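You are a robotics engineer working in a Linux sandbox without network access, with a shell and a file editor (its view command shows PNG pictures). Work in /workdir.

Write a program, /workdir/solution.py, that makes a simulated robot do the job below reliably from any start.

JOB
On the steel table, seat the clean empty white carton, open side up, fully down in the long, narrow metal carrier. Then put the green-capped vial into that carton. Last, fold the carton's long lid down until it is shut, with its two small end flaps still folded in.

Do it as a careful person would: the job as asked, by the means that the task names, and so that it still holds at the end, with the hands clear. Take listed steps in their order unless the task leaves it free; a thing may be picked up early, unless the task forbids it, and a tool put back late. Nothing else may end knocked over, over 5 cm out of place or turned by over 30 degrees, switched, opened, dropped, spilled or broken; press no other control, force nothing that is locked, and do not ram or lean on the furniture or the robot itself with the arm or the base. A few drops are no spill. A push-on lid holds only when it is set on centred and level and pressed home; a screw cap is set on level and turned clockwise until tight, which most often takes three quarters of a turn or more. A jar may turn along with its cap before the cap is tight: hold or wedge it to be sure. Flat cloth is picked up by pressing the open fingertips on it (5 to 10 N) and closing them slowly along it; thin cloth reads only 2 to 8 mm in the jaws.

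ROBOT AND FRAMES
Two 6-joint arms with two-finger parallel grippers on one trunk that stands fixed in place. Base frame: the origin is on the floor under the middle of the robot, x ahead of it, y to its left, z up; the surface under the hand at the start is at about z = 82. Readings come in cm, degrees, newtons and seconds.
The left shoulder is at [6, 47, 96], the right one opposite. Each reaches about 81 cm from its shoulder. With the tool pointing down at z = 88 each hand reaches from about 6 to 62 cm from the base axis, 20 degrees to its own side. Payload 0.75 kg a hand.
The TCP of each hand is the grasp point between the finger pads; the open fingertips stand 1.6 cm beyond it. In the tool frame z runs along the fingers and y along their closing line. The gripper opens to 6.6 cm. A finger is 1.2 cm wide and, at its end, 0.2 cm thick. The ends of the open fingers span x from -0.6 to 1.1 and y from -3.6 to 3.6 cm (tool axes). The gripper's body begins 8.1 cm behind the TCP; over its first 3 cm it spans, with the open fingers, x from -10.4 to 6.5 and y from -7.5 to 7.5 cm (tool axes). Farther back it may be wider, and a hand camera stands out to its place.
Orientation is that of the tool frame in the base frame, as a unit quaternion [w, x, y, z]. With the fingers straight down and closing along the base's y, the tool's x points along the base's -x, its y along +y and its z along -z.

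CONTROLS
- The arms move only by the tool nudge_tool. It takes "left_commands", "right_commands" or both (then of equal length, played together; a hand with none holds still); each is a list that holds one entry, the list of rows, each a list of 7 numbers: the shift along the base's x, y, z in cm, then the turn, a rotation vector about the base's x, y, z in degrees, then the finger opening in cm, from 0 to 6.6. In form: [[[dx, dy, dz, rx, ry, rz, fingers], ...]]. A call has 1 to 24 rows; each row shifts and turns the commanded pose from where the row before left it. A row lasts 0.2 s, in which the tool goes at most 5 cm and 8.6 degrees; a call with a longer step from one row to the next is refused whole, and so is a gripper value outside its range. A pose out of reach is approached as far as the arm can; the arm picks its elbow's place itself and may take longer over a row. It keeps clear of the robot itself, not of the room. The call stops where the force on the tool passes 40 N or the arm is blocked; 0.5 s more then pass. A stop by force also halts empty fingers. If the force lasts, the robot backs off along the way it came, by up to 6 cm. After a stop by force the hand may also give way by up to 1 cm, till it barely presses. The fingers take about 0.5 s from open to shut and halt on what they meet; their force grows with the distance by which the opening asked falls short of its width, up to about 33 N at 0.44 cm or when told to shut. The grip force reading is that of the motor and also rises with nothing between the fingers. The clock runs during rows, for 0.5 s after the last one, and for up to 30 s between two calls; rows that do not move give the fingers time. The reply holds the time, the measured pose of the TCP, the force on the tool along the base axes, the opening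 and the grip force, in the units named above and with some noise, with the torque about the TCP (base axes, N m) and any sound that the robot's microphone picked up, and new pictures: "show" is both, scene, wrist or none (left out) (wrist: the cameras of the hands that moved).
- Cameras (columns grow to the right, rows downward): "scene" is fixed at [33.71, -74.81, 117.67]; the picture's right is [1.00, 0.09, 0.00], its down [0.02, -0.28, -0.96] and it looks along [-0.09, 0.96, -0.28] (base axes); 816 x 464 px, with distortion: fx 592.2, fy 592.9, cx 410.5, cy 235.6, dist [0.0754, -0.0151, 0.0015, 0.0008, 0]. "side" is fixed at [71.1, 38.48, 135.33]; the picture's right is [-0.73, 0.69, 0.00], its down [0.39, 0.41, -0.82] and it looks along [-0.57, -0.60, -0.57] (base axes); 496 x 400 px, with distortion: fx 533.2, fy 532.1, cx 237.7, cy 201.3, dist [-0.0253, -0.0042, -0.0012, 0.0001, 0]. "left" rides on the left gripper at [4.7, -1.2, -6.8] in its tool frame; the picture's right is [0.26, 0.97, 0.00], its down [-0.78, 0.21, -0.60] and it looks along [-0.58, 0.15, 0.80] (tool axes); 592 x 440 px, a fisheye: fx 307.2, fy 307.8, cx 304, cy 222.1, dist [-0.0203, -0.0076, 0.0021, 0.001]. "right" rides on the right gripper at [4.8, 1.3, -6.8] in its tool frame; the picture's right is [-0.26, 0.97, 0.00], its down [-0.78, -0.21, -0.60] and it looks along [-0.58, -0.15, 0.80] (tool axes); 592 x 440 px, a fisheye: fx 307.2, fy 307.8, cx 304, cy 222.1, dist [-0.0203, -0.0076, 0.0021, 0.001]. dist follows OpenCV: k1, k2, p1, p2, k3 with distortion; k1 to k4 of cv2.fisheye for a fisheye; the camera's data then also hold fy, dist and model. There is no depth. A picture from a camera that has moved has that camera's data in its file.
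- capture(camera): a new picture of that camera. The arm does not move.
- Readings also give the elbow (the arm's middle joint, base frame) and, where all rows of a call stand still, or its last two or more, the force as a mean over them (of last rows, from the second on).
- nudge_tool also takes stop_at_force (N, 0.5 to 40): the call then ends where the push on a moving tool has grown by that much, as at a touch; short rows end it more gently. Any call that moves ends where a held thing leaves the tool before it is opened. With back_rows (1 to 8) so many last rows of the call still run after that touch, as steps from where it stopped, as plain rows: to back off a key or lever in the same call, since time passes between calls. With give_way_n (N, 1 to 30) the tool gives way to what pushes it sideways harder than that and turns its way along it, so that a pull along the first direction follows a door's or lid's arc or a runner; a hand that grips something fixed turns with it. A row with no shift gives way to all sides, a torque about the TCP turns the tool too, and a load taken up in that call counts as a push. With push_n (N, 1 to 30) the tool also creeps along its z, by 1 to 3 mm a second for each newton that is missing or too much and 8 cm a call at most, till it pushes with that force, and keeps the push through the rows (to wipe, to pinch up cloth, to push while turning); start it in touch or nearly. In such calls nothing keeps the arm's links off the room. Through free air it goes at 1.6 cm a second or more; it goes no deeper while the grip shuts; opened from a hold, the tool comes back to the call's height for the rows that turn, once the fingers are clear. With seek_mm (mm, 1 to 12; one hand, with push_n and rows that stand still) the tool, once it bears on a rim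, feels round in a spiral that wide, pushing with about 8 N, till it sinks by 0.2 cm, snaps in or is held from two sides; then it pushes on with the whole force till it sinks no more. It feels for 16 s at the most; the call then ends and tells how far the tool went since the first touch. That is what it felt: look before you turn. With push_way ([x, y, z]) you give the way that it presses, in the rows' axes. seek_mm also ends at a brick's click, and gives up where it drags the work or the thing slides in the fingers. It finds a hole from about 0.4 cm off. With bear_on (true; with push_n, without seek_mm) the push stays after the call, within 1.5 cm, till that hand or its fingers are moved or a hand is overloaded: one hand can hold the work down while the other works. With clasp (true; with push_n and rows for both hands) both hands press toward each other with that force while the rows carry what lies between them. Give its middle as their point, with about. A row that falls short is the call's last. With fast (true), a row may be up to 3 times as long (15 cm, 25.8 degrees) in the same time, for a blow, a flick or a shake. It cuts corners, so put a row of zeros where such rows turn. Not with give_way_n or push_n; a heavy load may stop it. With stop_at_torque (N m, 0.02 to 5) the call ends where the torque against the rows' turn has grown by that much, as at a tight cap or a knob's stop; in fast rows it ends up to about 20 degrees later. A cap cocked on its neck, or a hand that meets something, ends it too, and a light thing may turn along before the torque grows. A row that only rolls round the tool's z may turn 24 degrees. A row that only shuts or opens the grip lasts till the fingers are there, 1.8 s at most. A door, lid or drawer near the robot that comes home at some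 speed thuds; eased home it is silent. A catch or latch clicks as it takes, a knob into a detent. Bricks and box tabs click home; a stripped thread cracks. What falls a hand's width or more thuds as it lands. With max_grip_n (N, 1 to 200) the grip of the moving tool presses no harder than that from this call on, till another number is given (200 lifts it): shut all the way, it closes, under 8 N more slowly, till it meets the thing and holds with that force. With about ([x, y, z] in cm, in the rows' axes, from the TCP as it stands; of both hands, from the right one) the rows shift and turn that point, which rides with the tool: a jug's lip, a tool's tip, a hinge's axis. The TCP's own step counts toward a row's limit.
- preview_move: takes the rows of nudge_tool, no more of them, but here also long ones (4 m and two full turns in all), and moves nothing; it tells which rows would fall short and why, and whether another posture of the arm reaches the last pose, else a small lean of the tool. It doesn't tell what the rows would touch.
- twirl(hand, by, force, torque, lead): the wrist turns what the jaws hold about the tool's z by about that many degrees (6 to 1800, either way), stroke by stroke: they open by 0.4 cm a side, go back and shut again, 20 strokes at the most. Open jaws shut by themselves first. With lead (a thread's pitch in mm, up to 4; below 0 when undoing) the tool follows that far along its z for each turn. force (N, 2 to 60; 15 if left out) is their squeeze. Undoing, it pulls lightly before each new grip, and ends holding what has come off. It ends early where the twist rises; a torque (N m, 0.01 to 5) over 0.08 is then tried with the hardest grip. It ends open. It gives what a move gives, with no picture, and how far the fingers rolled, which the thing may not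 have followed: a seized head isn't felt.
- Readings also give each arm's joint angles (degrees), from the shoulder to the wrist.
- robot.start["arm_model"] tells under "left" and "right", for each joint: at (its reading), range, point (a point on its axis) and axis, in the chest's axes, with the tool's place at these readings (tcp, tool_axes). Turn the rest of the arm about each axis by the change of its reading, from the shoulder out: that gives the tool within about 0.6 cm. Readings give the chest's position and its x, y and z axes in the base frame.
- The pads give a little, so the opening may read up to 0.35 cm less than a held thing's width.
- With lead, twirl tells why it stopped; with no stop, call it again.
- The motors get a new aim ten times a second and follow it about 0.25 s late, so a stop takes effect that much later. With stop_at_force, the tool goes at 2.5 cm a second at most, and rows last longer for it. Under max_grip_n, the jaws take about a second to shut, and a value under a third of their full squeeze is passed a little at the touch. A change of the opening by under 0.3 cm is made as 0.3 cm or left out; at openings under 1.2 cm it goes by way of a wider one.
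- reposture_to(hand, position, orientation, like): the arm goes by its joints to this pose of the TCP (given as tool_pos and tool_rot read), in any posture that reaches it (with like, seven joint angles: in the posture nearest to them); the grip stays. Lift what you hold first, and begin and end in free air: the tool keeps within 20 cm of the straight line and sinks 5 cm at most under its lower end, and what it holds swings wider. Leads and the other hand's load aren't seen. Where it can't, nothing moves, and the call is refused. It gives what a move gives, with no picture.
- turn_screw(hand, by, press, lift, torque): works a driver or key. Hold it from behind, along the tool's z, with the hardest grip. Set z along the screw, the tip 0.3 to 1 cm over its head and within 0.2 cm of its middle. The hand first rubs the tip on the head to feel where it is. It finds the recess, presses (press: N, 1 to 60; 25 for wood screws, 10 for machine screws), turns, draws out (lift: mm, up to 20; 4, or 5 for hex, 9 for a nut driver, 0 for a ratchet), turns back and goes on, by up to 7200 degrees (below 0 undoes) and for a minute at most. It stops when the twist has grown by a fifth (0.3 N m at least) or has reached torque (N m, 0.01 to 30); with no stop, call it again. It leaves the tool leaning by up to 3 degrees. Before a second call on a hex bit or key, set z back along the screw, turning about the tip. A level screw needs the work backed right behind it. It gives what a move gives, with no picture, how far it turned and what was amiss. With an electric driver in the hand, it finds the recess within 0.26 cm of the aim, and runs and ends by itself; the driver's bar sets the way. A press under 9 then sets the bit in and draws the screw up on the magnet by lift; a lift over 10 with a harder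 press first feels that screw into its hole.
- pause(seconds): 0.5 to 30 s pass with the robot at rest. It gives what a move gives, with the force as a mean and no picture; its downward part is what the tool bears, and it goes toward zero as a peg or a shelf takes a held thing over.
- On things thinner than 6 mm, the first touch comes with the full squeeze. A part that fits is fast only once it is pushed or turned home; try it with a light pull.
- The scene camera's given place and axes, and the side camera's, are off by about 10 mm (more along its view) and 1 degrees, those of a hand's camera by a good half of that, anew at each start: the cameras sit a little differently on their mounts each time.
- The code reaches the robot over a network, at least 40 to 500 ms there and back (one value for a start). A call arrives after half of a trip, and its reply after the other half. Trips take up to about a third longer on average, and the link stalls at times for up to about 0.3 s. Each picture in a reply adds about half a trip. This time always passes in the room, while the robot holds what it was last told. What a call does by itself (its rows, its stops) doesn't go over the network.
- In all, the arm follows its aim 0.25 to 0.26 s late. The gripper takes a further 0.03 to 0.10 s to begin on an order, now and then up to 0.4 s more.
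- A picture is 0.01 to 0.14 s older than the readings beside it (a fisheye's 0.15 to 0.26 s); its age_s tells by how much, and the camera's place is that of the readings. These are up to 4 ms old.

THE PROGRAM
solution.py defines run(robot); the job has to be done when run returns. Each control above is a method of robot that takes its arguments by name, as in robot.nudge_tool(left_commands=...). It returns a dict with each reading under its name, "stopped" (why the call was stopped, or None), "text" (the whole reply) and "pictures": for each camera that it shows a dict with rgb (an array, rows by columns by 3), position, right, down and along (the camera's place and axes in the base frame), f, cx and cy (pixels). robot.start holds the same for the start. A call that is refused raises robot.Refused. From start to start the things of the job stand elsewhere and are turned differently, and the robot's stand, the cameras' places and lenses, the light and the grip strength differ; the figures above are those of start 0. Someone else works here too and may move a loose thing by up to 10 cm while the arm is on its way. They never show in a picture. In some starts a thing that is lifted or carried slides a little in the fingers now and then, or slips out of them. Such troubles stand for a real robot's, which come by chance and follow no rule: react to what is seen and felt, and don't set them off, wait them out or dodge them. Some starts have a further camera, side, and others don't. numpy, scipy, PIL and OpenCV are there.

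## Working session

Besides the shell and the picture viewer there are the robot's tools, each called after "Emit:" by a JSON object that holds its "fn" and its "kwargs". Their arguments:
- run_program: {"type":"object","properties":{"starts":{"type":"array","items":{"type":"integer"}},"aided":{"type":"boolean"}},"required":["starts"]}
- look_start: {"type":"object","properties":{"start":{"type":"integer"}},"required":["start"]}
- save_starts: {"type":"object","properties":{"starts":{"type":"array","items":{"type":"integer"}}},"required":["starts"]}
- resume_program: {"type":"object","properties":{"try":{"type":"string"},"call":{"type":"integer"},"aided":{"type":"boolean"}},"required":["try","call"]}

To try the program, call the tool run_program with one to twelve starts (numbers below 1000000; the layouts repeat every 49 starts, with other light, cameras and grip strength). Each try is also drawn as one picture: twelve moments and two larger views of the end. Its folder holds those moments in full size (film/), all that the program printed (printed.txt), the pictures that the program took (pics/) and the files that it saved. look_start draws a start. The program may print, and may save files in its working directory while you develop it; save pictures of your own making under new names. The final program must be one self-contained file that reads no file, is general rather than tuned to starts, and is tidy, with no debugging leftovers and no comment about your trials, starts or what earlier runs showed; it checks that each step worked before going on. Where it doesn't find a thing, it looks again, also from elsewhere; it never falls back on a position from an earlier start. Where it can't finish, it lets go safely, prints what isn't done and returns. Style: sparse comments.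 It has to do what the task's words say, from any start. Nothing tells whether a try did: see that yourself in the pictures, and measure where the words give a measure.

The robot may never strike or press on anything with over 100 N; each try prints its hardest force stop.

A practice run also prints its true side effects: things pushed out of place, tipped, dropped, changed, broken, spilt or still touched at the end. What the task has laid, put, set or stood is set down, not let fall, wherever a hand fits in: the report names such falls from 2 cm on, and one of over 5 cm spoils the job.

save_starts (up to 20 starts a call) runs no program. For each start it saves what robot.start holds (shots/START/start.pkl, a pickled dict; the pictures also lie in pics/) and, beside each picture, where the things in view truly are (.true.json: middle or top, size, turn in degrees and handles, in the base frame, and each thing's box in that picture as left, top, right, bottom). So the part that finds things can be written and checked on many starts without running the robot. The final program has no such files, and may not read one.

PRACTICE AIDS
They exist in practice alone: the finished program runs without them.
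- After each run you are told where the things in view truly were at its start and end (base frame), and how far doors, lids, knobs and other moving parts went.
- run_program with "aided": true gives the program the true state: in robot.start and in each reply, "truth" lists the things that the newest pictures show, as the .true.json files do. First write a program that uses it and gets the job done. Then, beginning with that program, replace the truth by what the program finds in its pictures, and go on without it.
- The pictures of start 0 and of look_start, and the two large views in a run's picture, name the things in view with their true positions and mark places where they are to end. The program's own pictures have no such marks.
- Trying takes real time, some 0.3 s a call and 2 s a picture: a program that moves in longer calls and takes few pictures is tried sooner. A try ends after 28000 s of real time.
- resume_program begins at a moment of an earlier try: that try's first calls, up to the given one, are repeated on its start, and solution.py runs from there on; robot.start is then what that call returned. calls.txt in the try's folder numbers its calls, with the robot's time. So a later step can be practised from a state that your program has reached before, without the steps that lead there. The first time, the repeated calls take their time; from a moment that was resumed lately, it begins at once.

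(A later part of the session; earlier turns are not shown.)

View /workdir/view/a.png

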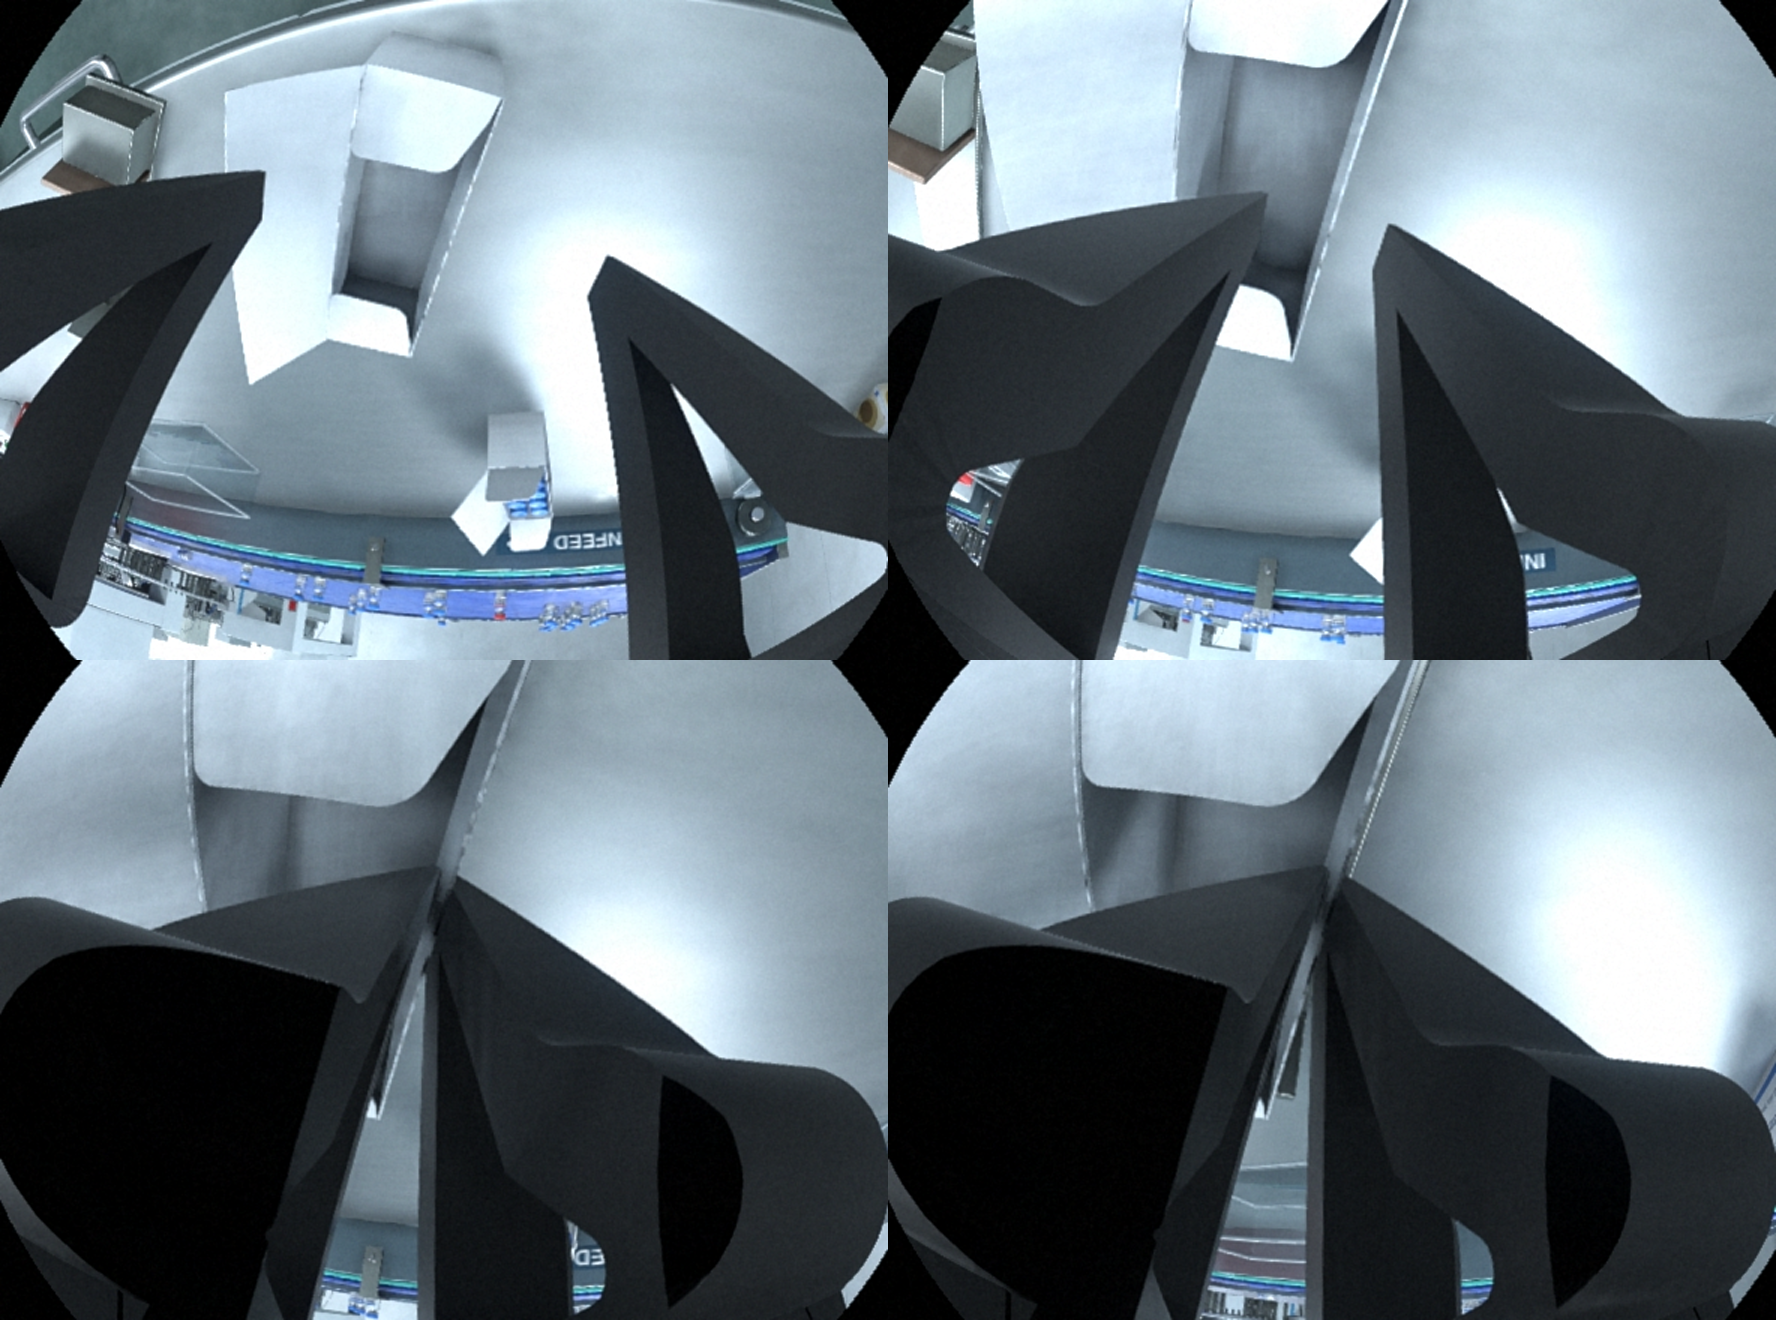

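```bash
cd /workdir; ls; ls dev runs; wc -l dev/*.py; cat dev/p1_geo.py dev/p2_arm.py
```

```text
dev
pics
runs
shots
solution.py
start0
view
dev:
__pycache__
a1.py
a2.py
a3.py
base.py
data.py
db.py
db2.py
dbg.py
exp.py
fing.pkl
fing.py
fing2.pkl
fing2.py
fits.pkl
fits2.pkl
fr.pkl
kin0.py
lay.py
mont.py
p1_geo.py
p2_arm.py
p3_vis.py
reach.py
reach2.py
scan0.pkl
scan1.pkl
state.pkl
state3.pkl
t1.py
t2.py
t3.py
t4.py
t5.py
t6.py
tab.py
vis.py

runs:
004_start0
005_start0
007_start1
007_start13
007_start16
007_start2
007_start24
007_start42
008_start1
008_start2
008_start24
009_start3
010_start3
011_start3
012_start3
013_start3
014_start3
   11 dev/a1.py
   33 dev/a2.py
    8 dev/a3.py
  112 dev/base.py
   15 dev/data.py
   23 dev/db.py
   19 dev/db2.py
   13 dev/dbg.py
   64 dev/exp.py
   54 dev/fing.py
   47 dev/fing2.py
   26 dev/kin0.py
    9 dev/lay.py
   15 dev/mont.py
   98 dev/p1_geo.py
  176 dev/p2_arm.py
  301 dev/p3_vis.py
   21 dev/reach.py
   23 dev/reach2.py
    7 dev/t1.py
   22 dev/t2.py
   24 dev/t3.py
    8 dev/t4.py
   14 dev/t5.py
   27 dev/t6.py
   18 dev/tab.py
  147 dev/vis.py
 1335 total
from functools import cached_property

import cv2
import numpy as np
from numpy.linalg import inv, norm
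from scipy.spatial.transform import Rotation

TABLE = 82.0
UP = np.array([0.0, 0.0, 1.0])
DOWN = np.diag([-1.0, 1.0, -1.0])
TIP = 1.6
OPEN = 6.6


class Trouble(Exception):
    pass


# ---------------------------------------------------------------- geometry

def rot(vector):
    return cv2.Rodrigues(np.radians(np.asarray(vector, float)))[0]


def rotvec(R):
    return Rotation.from_matrix(R).as_rotvec(degrees=True)


def rx(a):
    return rot([a, 0, 0])


def ry(a):
    return rot([0, a, 0])


def rz(a):
    return rot([0, 0, a])


def pose(R=np.eye(3), p=(0, 0, 0)):
    T = np.eye(4)
    T[:3, :3], T[:3, 3] = R, p
    return T


def shifted(T, by):
    return pose(T[:3, :3], T[:3, 3] + by)


def raised(T, by):
    return shifted(T, by * UP)


def apply(T, points):
    return np.asarray(points) @ T[:3, :3].T + T[:3, 3]


def unit(v):
    return np.asarray(v, float) / (norm(v) + 1e-12)


def cross(a, b):
    return np.array([a[1] * b[2] - a[2] * b[1], a[2] * b[0] - a[0] * b[2], a[0] * b[1] - a[1] * b[0]])


def angle_about(axis, u, v):
    return np.degrees(np.arctan2(cross(u, v) @ axis, u @ v - (u @ axis) * (v @ axis)))


def wrap(a, period=360):
    return (a + period / 2) % period - period / 2


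def yaw_of(T):
    return np.degrees(np.arctan2(T[1, 0] - T[0, 1], T[0, 0] + T[1, 1]))


def tilt_of(T):
    return np.degrees(np.arccos(np.clip(T[2, 2], -1, 1)))


def levelling(T):
    """The least turn that brings T's z axis upright."""
    return rot(unit(cross(T[:3, 2], UP)) * tilt_of(T))


def on_table(x, y, yaw=0.0):
    return pose(rz(yaw), [x, y, TABLE])


def apart(A, B):
    return norm(A[:3, 3] - B[:3, 3]), norm(rotvec(A[:3, :3] @ B[:3, :3].T))


def between(A, B, t):
    turn = rotvec(B[:3, :3] @ A[:3, :3].T)
    return pose(rot(turn * t) @ A[:3, :3], A[:3, 3] + t * (B[:3, 3] - A[:3, 3]))
from p1_geo import *


# ---------------------------------------------------------------- arms

JOINTS = [0, 1, 3, 4, 5, 6]
FRICTION = np.array([0.16, 1.1, 0.5, 0.18, 0.28, 0.22])
SAG_BASE = np.array([0, 0.26, -0.12, 0, 0, 0])
SAG_PER_CM = np.array([0, 0.034, 0.0085, 0, 0.04, 0])


class Chain:
    """Kinematics of one arm."""

    def __init__(self, start, side):
        model = start["arm_model"][side]
        self.at = np.array(model["at"])[JOINTS]
        self.limits = np.array(model["range"])[JOINTS]
        self.axes = np.array([unit(model["axis"][j]) for j in JOINTS])
        self.points = np.array(model["point"])[JOINTS] + start["chest position"]
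        axes = Rotation.from_matrix(np.array(model["tool_axes"]).T).as_matrix()
        self.tool = pose(axes, np.add(model["tcp"], start["chest position"]))
        self.shoulder = self.points[1]
        self.wrist = apply(inv(self.tool), self.points[4])

    def links(self, q):
        T, frames = np.eye(4), []
        for axis, point, turn in zip(self.axes, self.points, q - self.at):
            R = rot(axis * turn)
            T = T @ pose(R, point - R @ point)
            frames.append(T)
        return frames

    def forward(self, q):
        return self.links(q)[-1] @ self.tool

    def sag(self, q):
        frames = self.links(q)
        weight = apply(frames[-1] @ self.tool, [0, 0, -14])
        levers = [cross(F[:3, :3] @ a, weight - apply(F, p))[2] for F, a, p in zip(frames, self.axes, self.points)]
        return SAG_BASE + SAG_PER_CM * levers

    def solve(self, goal, margin=4):
        a = self.axes
        upper, fore = self.points[2] - self.shoulder, self.points[4] - self.points[2]
        w = apply(goal, self.wrist) - self.shoulder
        c = (w @ w - upper @ upper - fore @ fore) / (2 * norm(upper) * norm(fore))
        if not -0.9 < c < 0.985:
            return None
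        d0 = angle_about(a[0], upper + fore, w)
        d2 = np.degrees(np.arccos(c)) - angle_about(a[2], upper, fore)
        R0, R2 = rot(a[0] * d0), rot(a[2] * d2)
        d1 = angle_about(a[1], upper + R2 @ fore, R0.T @ w)
        M = (R0 @ rot(a[1] * d1) @ R2).T @ goal[:3, :3] @ self.tool[:3, :3].T
        d3 = angle_about(a[3], a[5], M @ a[5])
        R3 = rot(a[3] * d3)
        d4 = angle_about(a[4], a[5], R3.T @ M @ a[5])
        d5 = angle_about(a[5], a[4], (R3 @ rot(a[4] * d4)).T @ M @ a[4])
        q = wrap(self.at + [d0, d1, d2, d3, d4, d5])
        return q if np.all((q > self.limits[:, 0] + margin) & (q < self.limits[:, 1] - margin)) else None


class Arm:
    """Moves one hand. Poses are the readings, corrected by what its camera has shown of the table."""

    def __init__(self, robot, side):
        self.robot, self.side = robot, side
        self.chain = Chain(robot.start, side)
        self.skew, self.offset = np.eye(3), np.zeros(3)
        self.way, self.trim = np.zeros(6), np.zeros(6)
        self.opening = OPEN
        self.take(robot.start)
        self.aim, self.target = self.reading, self.q
        picture = robot.start["pictures"][side]
        self.mount = self.nominal = inv(self.reading) @ camera_pose(picture)

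    def take(self, reply):
        w, x, y, z = reply[self.side + "_tool_rot"]
        self.reading = pose(Rotation.from_quat([x, y, z, w]).as_matrix(), reply[self.side + "_tool_pos"])
        q = self.chain.solve(self.reading, -20)
        self.q = np.array(reply[self.side + "_joint angles"])[JOINTS] if q is None else q
        self.gap = reply[self.side + "_opening"]
        self.reply = reply

    def corrected(self, reading):
        return pose(self.skew @ reading[:3, :3], reading[:3, 3] + self.offset)

    @property
    def T(self):
        return self.corrected(self.reading)

    def solve(self, goal, margin=4):
        return self.chain.solve(pose(self.skew.T @ goal[:3, :3], goal[:3, 3] - self.offset), margin)

    def sync(self):
        """Makes the commanded pose known, which the rows are counted from."""
        self.aim = raised(self.reading, 1.5)
        x, y, z, w = Rotation.from_matrix(self.aim[:3, :3]).as_quat().tolist()
        self.take(self.robot.reposture_to(hand=self.side, position=self.aim[:3, 3].tolist(), orientation=[w, x, y, z]))
        self.target = self.q

    def send(self, aims, wait=0, **options):
        rows = []
        for aim in aims:
            shift, turn = aim[:3, 3] - self.aim[:3, 3], rotvec(aim[:3, :3] @ self.aim[:3, :3].T)
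            n = 1 + int(max(norm(shift) / 4.9, norm(turn) / 8.5))
            rows += [[*(shift / n).tolist(), *(turn / n).tolist(), self.opening]] * n
            self.aim = aim
        rows += [[0, 0, 0, 0, 0, 0, self.opening]] * wait
        for i in range(0, len(rows), 24):
            self.take(self.robot.nudge_tool(**{self.side + "_commands": [rows[i:i + 24]]}, **options))
            if self.reply["stopped"]:
                self.aim, self.target, self.way = self.reading, self.q, np.zeros(6)
                return False
        return True

    def lead(self):
        """The aim that leaves the joints at their target in spite of friction and weight."""
        return self.chain.forward(self.target + self.chain.sag(self.target) + self.way * FRICTION + self.trim)

    def follow(self, path, wait=0, **options):
        aims, turned_at = [], self.q
        for q in path:
            moves = np.abs(q - turned_at) > 0.08
            self.way = np.where(moves, np.sign(q - turned_at), self.way)
            turned_at = np.where(moves, q, turned_at)
            self.target = q
            aims.append(self.lead())
        return self.send(aims, wait, **options)

    def line(self, goals, step):
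        path, last = [], self.corrected(self.chain.forward(self.target))
        for goal in goals:
            far, turn = apart(last, goal)
            n = 1 + int(max(far / step, turn / (2.5 * step)))
            path += [self.solve(between(last, goal, i / n), 1) for i in range(1, n + 1)]
            last = goal
        if any(q is None for q in path):
            raise Trouble("a place is out of reach")
        return path

    def glide(self, *goals, step=1.0, wait=0, **options):
        return self.follow(self.line(goals, step), wait, **options)

    def swing(self, goal, wait=0):
        q = self.solve(goal, 1)
        if q is None:
            raise Trouble("a place is out of reach")
        far, turn = apart(self.T, goal)
        n = 1 + int(max(far / 3, turn / 7, np.abs(q - self.target).max() / 7))
        return self.follow([self.target + (q - self.target) * i / n for i in range(1, n + 1)], wait)

    def settle(self, goal, within=0.1, tries=4):
        q = self.solve(goal, 0)
        for _ in range(tries):
            far, turn = apart(self.T, goal)
            if q is None or (far < within and turn < 0.8):
                break
            error = q - self.q
            effect = np.abs(error) * np.radians([55, 55, 40, 20, 20, 8])
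            acts = effect > min(0.4 * within, effect.max() / 2)
            onward = np.sign(error) == self.way
            missed = self.target - self.q
            self.trim += acts * np.where(onward, 0.8, 0.4) * np.clip(missed, -0.6, 0.6)
            self.way = np.where(acts, np.sign(error), self.way)
            self.target = np.where(acts, q, self.target)
            self.send([self.lead()], 1)

    def jaws(self, opening, **options):
        self.opening = float(opening)
        self.send([], 3, **options)


def camera_pose(picture):
    axes = np.array([picture["right"], picture["down"], picture["along"]]).T
    return pose(Rotation.from_matrix(axes).as_matrix(), picture["position"])
```

```bash
cd /workdir; cat dev/p3_vis.py
```

```text
from p2_arm import *


# ---------------------------------------------------------------- shapes

HALF_WIDTH, HALF_LENGTH, RIM = 1.86, 5.9, 4.02
HINGE = np.array([1.77, 0.0, 4.08])
LID_WIDTH, LID_OPEN = 3.86, 130.0
MOUTH = 3.0
PLATE, WALL_TOP = 0.4, 3.62
VIAL_HEIGHT, CAP_RADIUS = 3.8, 0.75


class Shape:
    """Straight edges to match in pictures, and the rectangles that may hide them."""

    def __init__(self, edges, faces=(), spacing=0.3):
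        self.edges, self.faces = np.array(edges, float), np.array(faces, float).reshape(-1, 3, 3)
        points, directions, owner = [], [], []
        for i, (a, b) in enumerate(self.edges):
            n = max(2, round(norm(b - a) / spacing))
            points += [a + (b - a) * (k + 0.5) / n for k in range(n)]
            directions += [unit(b - a)] * n
            owner += [i] * n
        self.points, self.directions, self.owner = np.array(points), np.array(directions), np.array(owner)
        k = np.arange(len(points))
        self.near = (self.owner[:, None] == self.owner) * np.exp(-0.5 * ((k[:, None] - k) / 1.5) ** 2)
        self.normals = np.cross(self.faces[:, 1], self.faces[:, 2])

    @cached_property
    def coarse(self):
        return Shape(self.edges, self.faces, 0.8)

    def hides(self, eye, points):
        corner, u, v = self.faces.transpose(1, 0, 2)
        n, ray = self.normals, points - eye
        t = ((corner - eye) * n).sum(1) / (ray @ n.T + 1e-12)
        a = (((eye - corner) * u).sum(1) + t * (ray @ u.T)) / (u * u).sum(1)
        b = (((eye - corner) * v).sum(1) + t * (ray @ v.T)) / (v * v).sum(1)
        off = np.abs(points @ n.T - (corner * n).sum(1)) / norm(n, axis=1)
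        return ((t > 0) & (t < 1) & (off > 0.03) & (np.abs(a - 0.5) < 0.5) & (np.abs(b - 0.5) < 0.5)).any(1)


def block(x, y0, y1, z0, z1, foot=True):
    corners = [(-x, y0), (x, y0), (x, y1), (-x, y1)]
    edges, faces = [], [[(-x, y0, z1), (2 * x, 0, 0), (0, y1 - y0, 0)]]
    for a, b in zip(corners, corners[1:] + corners[:1]):
        edges.append([(*a, z1), (*b, z1)])
        if z1 - z0 > 0.6:
            edges.append([(*a, z0), (*a, z1)])
        if foot:
            edges.append([(*a, z0), (*b, z0)])
        faces.append([(*a, z0), (b[0] - a[0], b[1] - a[1], 0), (0, 0, z1 - z0)])
    return edges, faces


def lid_way(angle):
    return np.array([-np.cos(np.radians(angle)), 0, np.sin(np.radians(angle))])


def carton_shape(lid=LID_OPEN):
    """The carton: y along it, the lid's hinge on the +x side, the origin under its middle."""
    edges, faces = block(HALF_WIDTH, -HALF_LENGTH, HALF_LENGTH, 0, RIM)
    faces[0][0] = (-HALF_WIDTH, -HALF_LENGTH, RIM - 0.1)
    along, out = np.array([0, HALF_LENGTH, 0]), lid_way(lid) * LID_WIDTH
    a, b = HINGE - along, HINGE + along
    edges[3] = [a - [0.03, 0, 0], b - [0.03, 0, 0]]
    edges += [[a + out, b + out], [a, a + out], [b, b + out]]
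    faces.append([a, 2 * along, out])
    for s in (-1, 1):
        edges += [[(-0.6, s * MOUTH, RIM), (1.6, s * MOUTH, RIM)], [(-1.76, s * 5.3, RIM), (-1.32, s * 3.6, RIM)]]
    return Shape(edges, faces)


def carrier_shape():
    """The carrier: a plate with two end walls and a block behind each."""
    parts = [block(2.36, -10.2, 10.2, 0, PLATE, foot=False),
             block(2.33, -6.5, -6.17, PLATE, WALL_TOP), block(2.33, 6.2, 6.49, PLATE, WALL_TOP),
             block(2.05, -9.72, -6.5, PLATE, 2.25), block(2.12, 6.49, 9.85, PLATE, 1.22)]
    return Shape([e for edges, _ in parts for e in edges], [f for _, faces in parts for f in faces])


def finger_points(outline, gap, side):
    return np.array([(x, side * (gap / 2 + out), z) for x, out, z in outline])


FINGER_EDGES = [[(1.2, 1.135, -0.6), (0.8, 0.285, 1.4)], [(0.65, 0, 1.6), (-0.1, 0, 1.59)],
                [(-0.27, 0.02, 1.4), (-1.43, 0.33, -1.8)]]
FINGER_OUTLINE = [(0.76, 0.2, 1.6), (0.76, 0, 1.6), (-0.2, 0, 1.6), (-2.4, 0.55, -4.5), (-2.4, 0.55, -9),
                  (2, 4, -9), (2.2, 3.2, -4.5), (2, 2.6, -3.2), (1.4, 1.6, -1.7), (0.76, 0.2, 1.6)]


# ---------------------------------------------------------------- pictures

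class View:
    def __init__(self, picture, T=None):
        self.rgb = picture["rgb"]
        self.h, self.w = self.rgb.shape[:2]
        self.T = camera_pose(picture) if T is None else T
        self.f = np.array([picture["f"], picture.get("fy", picture["f"])])
        self.centre = np.array([picture["cx"], picture["cy"]])
        self.k = np.r_[picture.get("dist", []), np.zeros(5)]
        self.fisheye = picture.get("model") == "fisheye"
        smooth = cv2.GaussianBlur(self.rgb.astype(np.float32), (0, 0), 0.7)
        grey = smooth.mean(2)
        self.features = np.dstack([grey, (smooth[..., 0] - smooth[..., 2]) * 0.5, (smooth[..., 1] - grey) * 0.7])
        self.free = np.pad(np.ones((self.h - 2, self.w - 2), np.uint8), 1)
        if self.fisheye:
            v, u = np.mgrid[:self.h, :self.w]
            self.free[np.hypot(u - self.centre[0], v - self.centre[1]) > self.f[0]] = 0
        self.maps = None
        self.block([])

    def block(self, outlines):
        """Leaves out what lies behind these outlines, given in the camera's frame."""
        for outline in outlines:
            ring = np.concatenate([np.linspace(a, b, 8) for a, b in zip(outline, outline[1:])])
            cv2.fillPoly(self.free, [self.pixels(ring).round().astype(np.int32)], 0)
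        self.room = cv2.distanceTransform(self.free, cv2.DIST_L2, 3)

    def pixels(self, P):
        x, y, z, k = P[..., 0], P[..., 1], P[..., 2], self.k
        if self.fisheye:
            r = np.hypot(x, y) + 1e-9
            t = np.arctan2(r, z)
            u = t * t
            g = t * (1 + u * (k[0] + u * (k[1] + u * (k[2] + u * k[3])))) / r
            return np.stack([x * g, y * g], -1) * self.f + self.centre
        z = np.maximum(z, 1e-3)
        x, y = np.clip(x / z, -1.2, 1.2), np.clip(y / z, -1.2, 1.2)
        u = x * x + y * y
        g = 1 + u * (k[0] + u * (k[1] + u * k[4]))
        return np.stack([x * g + 2 * k[2] * x * y + k[3] * (u + 2 * x * x),
                         y * g + k[2] * (u + 2 * y * y) + 2 * k[3] * x * y], -1) * self.f + self.centre

    def rays(self, uv):
        d = (np.asarray(uv, float) - self.centre) / self.f
        r = norm(d, axis=-1, keepdims=True) + 1e-9
        t, k = r, self.k
        for _ in range(8):
            u = t * t
            t = r / (1 + u * (k[0] + u * (k[1] + u * (k[2] + u * k[3]) * self.fisheye)))
        t = t if self.fisheye else np.arctan(t)
        return np.concatenate([d * np.sin(t) / r, np.cos(t)], -1) @ self.T[:3, :3].T

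    def where(self, points):
        return self.pixels(apply(inv(self.T), points))

    def shows(self, points, margin=3):
        return sample(self.room, self.where(np.reshape(points, (-1, 3)))) > margin

    def project(self, shape, T):
        C = inv(self.T) @ T
        P = apply(C, shape.points)
        uv = self.pixels(P)
        tangent = (self.pixels(P + 0.02 * shape.directions @ C[:3, :3].T) - uv) / 0.02
        scale = norm(tangent, axis=1) + 1e-9
        return P, uv, tangent[:, ::-1] * [1, -1] / scale[:, None], scale

    def unhidden(self, shape, T, others=()):
        hidden = [other.hides(apply(inv(U), self.T[:3, 3]), apply(inv(U) @ T, shape.points))
                  for other, U in [(shape, T), *others]]
        return ~np.any(hidden, 0)

    def visible(self, shape, T, uv, others=()):
        return (sample(self.room, uv) > 3) & self.unhidden(shape, T, others)

    def edge_maps(self):
        if self.maps is None:
            y, x = np.mgrid[-8:9, -8:9]
            inside, maps = self.room > 4, []
            for a in np.arange(12) * np.pi / 12:
                n, t = x * np.cos(a) + y * np.sin(a), y * np.cos(a) - x * np.sin(a)
                kernel = n * np.exp(-n * n / 2 - t * t / 24)
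                g = cv2.filter2D(self.features, -1, (kernel / (kernel * n).sum()).astype(np.float32))
                maps.append(np.einsum("ijk,ijk->ij", g, g) * inside)
            maps = np.array(maps)
            maps *= maps >= 0.5 * maps.max(0)
            maps = np.array([cv2.GaussianBlur(cv2.dilate(m / (m + 4), np.ones((3, 3))), (0, 0), 1.2) for m in maps])
            self.maps = (maps - cv2.GaussianBlur(maps.mean(0), (0, 0), 8)) * inside
        return self.maps


def sample(image, uv):
    uv = np.asarray(uv, np.float32)
    found = cv2.remap(image, uv.reshape(-1, uv.shape[-2], 2), None, cv2.INTER_LINEAR)
    return found.reshape(uv.shape[:-1] + image.shape[2:])


def edge_candidates(view, shape, T, reach, others):
    """For each point of the shape: the picture's edges across it, and how a twist of the shape moves it."""
    P, uv, n, scale = view.project(shape, T)
    seen = view.visible(shape, T, uv, others)
    offsets = np.arange(-reach - 1, reach + 1.01, 0.5)
    across = uv[:, None] + offsets[:, None] * n[:, None]
    profile = sample(view.features, across)
    slope = (profile[:, 4:] - profile[:, :-4]) / 2 * (sample(view.room, across[:, 2:-2]) > 2.5)[..., None]
    near = shape.near[seen] * seen
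    near = (near / near.sum(1, keepdims=True)).astype(np.float32)
    g = norm((near @ slope.reshape(len(slope), -1)).reshape(-1, *slope.shape[1:]), axis=2)
    before, middle, after = g[:, :-2], g[:, 1:-1], g[:, 2:]
    peak = (middle >= before) & (middle > after)
    place = offsets[3:-3] + peak * 0.25 * (before - after) / np.minimum(before - 2 * middle + after, -1e-6)
    moves = np.stack([((view.pixels(P + 0.01 * e) - uv) * n).sum(1) / 0.01 for e in (inv(view.T) @ T)[:3, :3].T], 1)
    jacobian = np.c_[np.radians(np.cross(shape.points, moves)), moves]
    return place, peak * middle ** 2 / (middle ** 2 + 6), jacobian[seen], np.minimum(1, scale[seen] * 0.06)


def fit(pairs, start, turn_sd, shift_sd, reaches=(6, 4, 3, 2), others=()):
    """Fits one pose to (view, shape) pairs; the deviations are about and along the base's axes.
    Returns the share of the edges that the pictures bear out, and the pose."""
    axes = np.kron(np.eye(2), start[:3, :3])
    prior = axes.T @ np.diag(np.r_[turn_sd, shift_sd] ** -2.0) @ axes
    T = start
    for reach in reaches:
        found = [edge_candidates(view, shape, T, reach, others) for view, shape in pairs]
        place, strength, A, worth = map(np.concatenate, zip(*found))
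        if len(A) < 12:
            return 0.0, T
        back = np.r_[rotvec(T[:3, :3].T @ start[:3, :3]), T[:3, :3].T @ (start[:3, 3] - T[:3, 3])]
        x = np.zeros(6)
        for blur in np.geomspace(reach * 0.5, max(reach * 0.2, 0.7), 6):
            w = strength * np.exp(-0.5 * ((place - (A @ x)[:, None]) / blur) ** 2)
            total = w.sum(1)
            weight = worth * total / (total + 0.15) / (4 * blur ** 2)
            wanted = (w * place).sum(1) / (total + 1e-9)
            x = np.linalg.solve(A.T @ (A * weight[:, None]) + prior, A.T @ (weight * wanted) + prior @ back)
        T = T @ pose(rot(x[:3]), x[3:])
    hits = (strength * np.exp(-0.5 * (place - (A @ x)[:, None]) ** 2)).max(1)
    return float(hits @ worth / (worth.sum() + 5)), T


def slide(view, shape, T, half, turns, others=()):
    """Slides the shape about on its level round T. Returns a (score, pose) for each turn, the best first."""
    maps = view.edge_maps()
    step = norm(T[:3, 3] - view.T[:3, 3]) / view.f[0] * 3.5
    n = int(np.ceil(half / step))
    grid = (np.mgrid[-n:n + 1, -n:n + 1].reshape(2, -1) * step).astype(np.float32)
    found = []
    for turn in turns:
        U = pose(rz(turn) @ T[:3, :3], T[:3, 3])
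        P, uv, normal, scale = view.project(shape, U)
        seen = view.unhidden(shape, U, others)
        if seen.sum() < 10:
            continue
        P, uv, normal = P[seen], uv[seen].astype(np.float32) + 0.5, normal[seen]
        worth = np.minimum(1, scale[seen] * step / 3.5).astype(np.float32)
        moves = np.stack([view.pixels(P + e) - view.pixels(P - e) for e in view.T[:2, :3]], -1).astype(np.float32) / 2
        u = np.clip(uv[:, :1] + moves[:, 0] @ grid, 0, view.w - 1).astype(np.int32)
        v = np.clip(uv[:, 1:] + moves[:, 1] @ grid, 0, view.h - 1).astype(np.int32)
        bins = np.round(np.arctan2(normal[:, 1], normal[:, 0]) / np.pi * 12).astype(np.int32) % 12
        scores = worth @ maps.ravel()[(bins[:, None] * view.h + v) * view.w + u]
        best = scores.argmax()
        U[:2, 3] += grid[:, best]
        found.append((float(scores[best] / (worth.sum() + 0.1 * len(shape.points))), U))
    return sorted(found, key=lambda c: -c[0])


def distinct(found, count):
    kept = []
    for score, T in sorted(found, key=lambda c: -c[0]):
        if len(kept) < count and all(far > 2.5 or turn > 20 for far, turn in (apart(T, U) for _, U in kept)):
            kept.append((score, T))
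    return kept


def match(view, shape, guess, half, turns, others=(), tilt_sd=3.0, height_sd=1.0):
    """The best (score, pose) of the shape near the guess."""
    starts = slide(view, shape.coarse, guess, half, turns, others)[:2]
    fits = [fit([(view, shape)], T, [tilt_sd, tilt_sd, 5], [1, 1, height_sd], others=others) for _, T in starts]
    return max(fits, key=lambda c: c[0], default=(0.0, guess))


def scan(view, shape, tiles, half, count=4):
    """Looks for the shape at any turn round each of the tiles' poses."""
    found = []
    for T in tiles:
        corners = apply(pose(p=T[:3, 3]), [(0, 0, 2), (4, 4, 2), (-4, 4, 2), (4, -4, 2), (-4, -4, 2)])
        if view.shows(corners).sum() >= 2:
            found += distinct(slide(view, shape.coarse, T, half, range(0, 360, 6))[:8], 2)
    found = [match(view, shape, T, 1.5, (-3, 0, 3), tilt_sd=2.0) for _, T in distinct(found, 2 * count)]
    return distinct(found, count)


def find_mount(mount, shots):
    """The hand camera's true place on the hand, from the fingers in (picture, opening) shots."""
    grid = np.mgrid[-1.3:1.31:0.1, -1.3:1.31:0.1, -2.7:2.71:0.18].reshape(3, -1).T
    pairs, scores = [], -0.002 * ((grid / [0.33, 0.33, 0.75]) ** 2).sum(1)
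    for picture, gap in shots:
        view = View(picture, np.eye(4))
        edges = [apply(inv(mount), finger_points(edge, gap, s)[::-s]) for s in (1, -1) for edge in FINGER_EDGES]
        pairs.append((view, Shape(edges, spacing=0.1)))
        rough = Shape(edges, spacing=0.4)
        outward = view.project(rough, np.eye(4))[2]
        uv = view.pixels(rough.points + grid[:, None])
        light = np.log(view.features[..., 0] + 10)
        contrast = sample(light, uv + 3 * outward) - sample(light, uv - 3 * outward)
        scores = scores + np.clip(contrast, -0.3, 0.9).mean(1) / len(shots)
    _, T = fit(pairs, pose(p=grid[scores.argmax()]), [0.05] * 3, [1] * 3, (4, 3))
    score, T = fit(pairs, pose(p=T[:3, 3]), [0.4] * 3, [1] * 3, (3, 2, 2))
    return mount @ inv(T), score
```

```bash
cd /workdir; cat dev/exp.py; cat solution.py; cat dev/dbg.py dev/lay.py dev/t6.py
```

```text
from dbg import *
from p3_vis import *
SH={'C':carton_shape(),'K':carrier_shape()}
NAME={'C':'empty carton','K':'carton carrier','V':'green-capped vial'}
TRUTH={}
def note(o):
    for t in o.get('truth',[]):
        if t['name']=='carton carrier' and 'top' in t: TRUTH['K']=on_table(*t['top'][:2],t['yaw'])
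        if t['name']=='empty carton' and 'centre' in t: TRUTH['C']=pose(rz(t['yaw']),np.array(t['centre'])-[0,0,2.05]);TRUTH['c']=(t['centre'],t['yaw'],t['tilt'])
        if t['name']=='green-capped vial': TRUTH['V']=np.array(t['centre']);TRUTH['v']=(t['centre'],t['tilt'])
        if t['name']=='carton lid' and 'C' in TRUTH and norm(np.array(t['pivot'])-apply(TRUTH['C'],HINGE))<2: TRUTH['lid']=t['now']
def show(tag,A=None):
    K=TRUTH['K'];rel=apply(inv(K),TRUTH['c'][0])
    print(tag,'| carton',TRUTH['c'],'rel',rel,'K',K[:2,3],round(yaw_of(K)),'lid',TRUTH.get('lid'),'vial',TRUTH.get('v'),*(('| F',A.reply[A.side+'_ft_force'],'gap',A.gap,'grip',A.reply[A.side+'_grip_force']) if A else ()))
def snap(A):
    o=A.robot.capture(camera=A.side);note(o);A.reading=camera_pose(o['pictures'][A.side])@inv(A.nominal)
    v=View(o['pictures'][A.side],A.T@A.mount);v.block([apply(inv(A.mount),finger_points(FINGER_OUTLINE,A.gap,s)) for s in(1,-1)]);return v
N=[0]
def look(A,k,guess,z=TABLE,shape=None):
    v=snap(A);S=shape or SH[k]
    c=slide(v,S.coarse,guess,2.5,range(-6,7,3))[:2]
    sc,T=max((fit([(v,S)],U,[3,3,5],[1,1,1]) for _,U in c),key=lambda r:r[0])
    N[0]+=1;cv2.imwrite(f'look{N[0]}.png',draw(v,[(S,T)],1.5))
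    L=levelling(T);p=A.T[:3,3];T=pose(L@T[:3,:3],p+L@(T[:3,3]-p));A.skew=L@A.skew
    dz=z-T[2,3];A.offset=A.offset+[0,0,dz];T=raised(T,dz)
    print('look',k,round(sc,2),T[:3,3],round(yaw_of(T),1),'skew',rotvec(A.skew).round(1),'dz',A.offset[2].round(2))
    return T
TIPC=np.array([.28,0,TIP])
def tip_at(R,p): return pose(R,np.array(p)-R@TIPC)
def grasp(flip,t,a,depth): return tip_at(rz(90*flip)@ry(-t)@DOWN,[-HALF_WIDTH,-flip*a,RIM-depth])
def begin(robot,sync=True):
    note(robot.start)
    L=Arm(robot,'left');R=Arm(robot,'right')
    for A in(L,R):
        A.sync();A.mount,sc=find_mount(A.mount,[(robot.start['pictures'][A.side],robot.start[A.side+'_opening'])]);print('mount',sc)
    return L,R
def hop(A,G,z=99):
    if A.T[2,3]<z-1: A.glide(raised(A.T,z-A.T[2,3]),step=2)
    H=raised(G,max(0,z-G[2,3]))
    while A.solve(H) is None: H=raised(H,-1)
    A.swing(H);A.glide(G,step=1.5)
def eye(R,c,x0,height=10.8):
    p=np.array(c)-R[:,0]*x0
    return pose(R,p-R[:,2]*(TABLE+height-p[2])/-R[2,2])
def green(v):
    f=v.features;g=f[...,0];c=f[...,2]/.7
    m=((c>.16*g+3)&(v.room>1)).astype(np.uint8)
    n,lab,st,cen=cv2.connectedComponentsWithStats(m)
    out=[]
    for i in range(1,n):
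        if st[i,4]<12: continue
        r=v.rays(cen[i]);d=(TABLE+3.6-v.T[2,3])/r[2];p=v.T[:3,3]+d*r
        area=st[i,4]*(d/v.f[0])**2;exp=np.pi*.75**2*abs(r[2])+1.5*.4*np.hypot(*r[:2])
        out.append((p,area/exp))
    return out
def see_vial(A,guess):
    c=min(green(snap(A)),key=lambda c:norm(c[0][:2]-guess[:2]));print('vial',c);return c[0]
def save(L,R,robot,**k):
    pickle.dump((robot.start['arm_model'],[{n:v for n,v in A.__dict__.items() if n!='robot'} for A in(L,R)],TRUTH,k),open('/workdir/dev/state.pkl','wb'))
def load(robot,f='/workdir/dev/state.pkl'):
    m,ds,t,k=pickle.load(open(f,'rb'));TRUTH.update(t);out=[]
    for d in ds:
        A=Arm.__new__(Arm);A.__dict__.update(d);A.robot=robot;out.append(A)
    return (*out,k)
import sys; sys.path.insert(0,'/workdir/dev')
from exp import *
def run(robot):
    L,R,k=load(robot,'/workdir/dev/state3.pkl');C=k['C'];A=R;Rp=A.T[:3,:3]
    def at(a,r=3.0,off=0.):
        n=lid_way(a+90);p=HINGE+lid_way(a)*r+n*off
        nw=C[:3,:3]@n;tips=np.array([(.76,0,1.6),(-.2,0,1.6)])@Rp.T
        return pose(Rp,apply(C,p)-tips[np.argmin(tips@nw)])
    A.opening=3.0
    G=at(130,3.0,1.6);A.glide(raised(G,5),wait=2);A.glide(G);snap(A);show('start',A)
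    last=130
    for a in(115,100,80,60,40,20,8,0):
        A.glide(*[at(b) for b in np.linspace(last,a,3)[1:]],step=.4);last=a;snap(A);note(robot.capture(camera='scene'));show(a,A)
        if a in(60,20):
            A.glide(at(a+25),step=.5,wait=3);snap(A);show('back',A)
    A.glide(at(0,off=-.4),step=.3);snap(A);show('press',A);print(A.reply['text'][-300:])
    A.glide(raised(A.T,3));snap(A);show('off',A)
    robot.pause(seconds=10);A.opening=OPEN;A.glide(eye(Rp,C[:3,3],-2),wait=2);snap(A);show('end',A)
import sys,glob,pickle,time; sys.path.insert(0,'/workdir/dev')
import numpy as np,cv2
from mont import mont
from lay import layout
np.set_printoptions(precision=2,suppress=True,linewidth=200)
def draw(v,items,z=2,box=None,others=()):
    im=cv2.resize(v.rgb[...,::-1],None,fx=z,fy=z,interpolation=cv2.INTER_CUBIC);allp=[]
    for i,(M,T) in enumerate(items):
        P,uv,n,ln=v.project(M,T);ok=v.visible(M,T,uv,[o for j,o in enumerate(items) if j!=i]);allp+=list(uv[ok])
        for p in uv[ok]: cv2.circle(im,tuple(int(c) for c in ((p+.5)*z-.5)*8),int(8*max(1,z/3)),[(0,0,255),(255,0,255),(0,255,0)][i%3],-1,cv2.LINE_AA,3)
    if box:
        c=(np.min(allp,0)+np.max(allp,0))/2*z if allp else v.centre*z;im=cv2.getRectSubPix(im,box,tuple(map(float,c)))
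    return im
import json,glob,numpy as np
def layout(s):
    T={}
    for f in glob.glob(f'/workdir/shots/{s}/pics/*.true.json'):
        for t in json.load(open(f))['things']:
            if t['name']=='carton carrier' and 'top' in t: T['K']=(*t['top'][:2],t['yaw'])
            if t['name']=='empty carton' and 'centre' in t: T['C']=(*t['centre'][:2],t['yaw'])
            if t['name']=='green-capped vial': T['V']=tuple(t['centre'][:2])
    return T
from dbg import *
from p3_vis import *
cv2.setNumThreads(1)
SH={'C':carton_shape(),'K':carrier_shape()}
def start_views(s):
    st=pickle.load(open(f'/workdir/shots/{s}/start.pkl','rb'));out={}
    for n,p in st['pictures'].items():
        if n in('left','right'):
            A=Arm(type('R',(),{'start':st}),n);M,sc=find_mount(A.mount,[(p,A.gap)])
            v=View(p,A.T@M);v.block([apply(inv(M),finger_points(FINGER_OUTLINE,A.gap,s)) for s in(1,-1)]);v.ms=sc
        else: v=View(p)
        out[n]=v
    return out
if __name__=='__main__':
  tiles=[on_table(x,y) for x in range(23,64,10) for y in range(-25,26,10)]
  R={}
  for s in range(int(sys.argv[1]),49,2):
    l=layout(s);t=time.time();line=f'{s:2}'
    V=start_views(s)
    for k in 'CK':
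        T0=on_table(*l[k]);line+=' |'+k
        for n,v in V.items():
            c=scan(v,SH[k],tiles,5.5);R[s,k,n]=c
            good=[sc for sc,T in c if apart(T,T0)[0]<3.5 and apart(T,T0)[1]<10];bad=[sc for sc,T in c if apart(T,T0)[0]>=3.5]
            line+=f' {n[:2]} {max(good,default=0)*100:2.0f}/{max(bad,default=0)*100:2.0f}'
    print(line,round(time.time()-t),[round(V[n].ms,2) for n in('left','right')],flush=True)
  pickle.dump(R,open(f'dev/scan{sys.argv[1]}.pkl','wb'))
```

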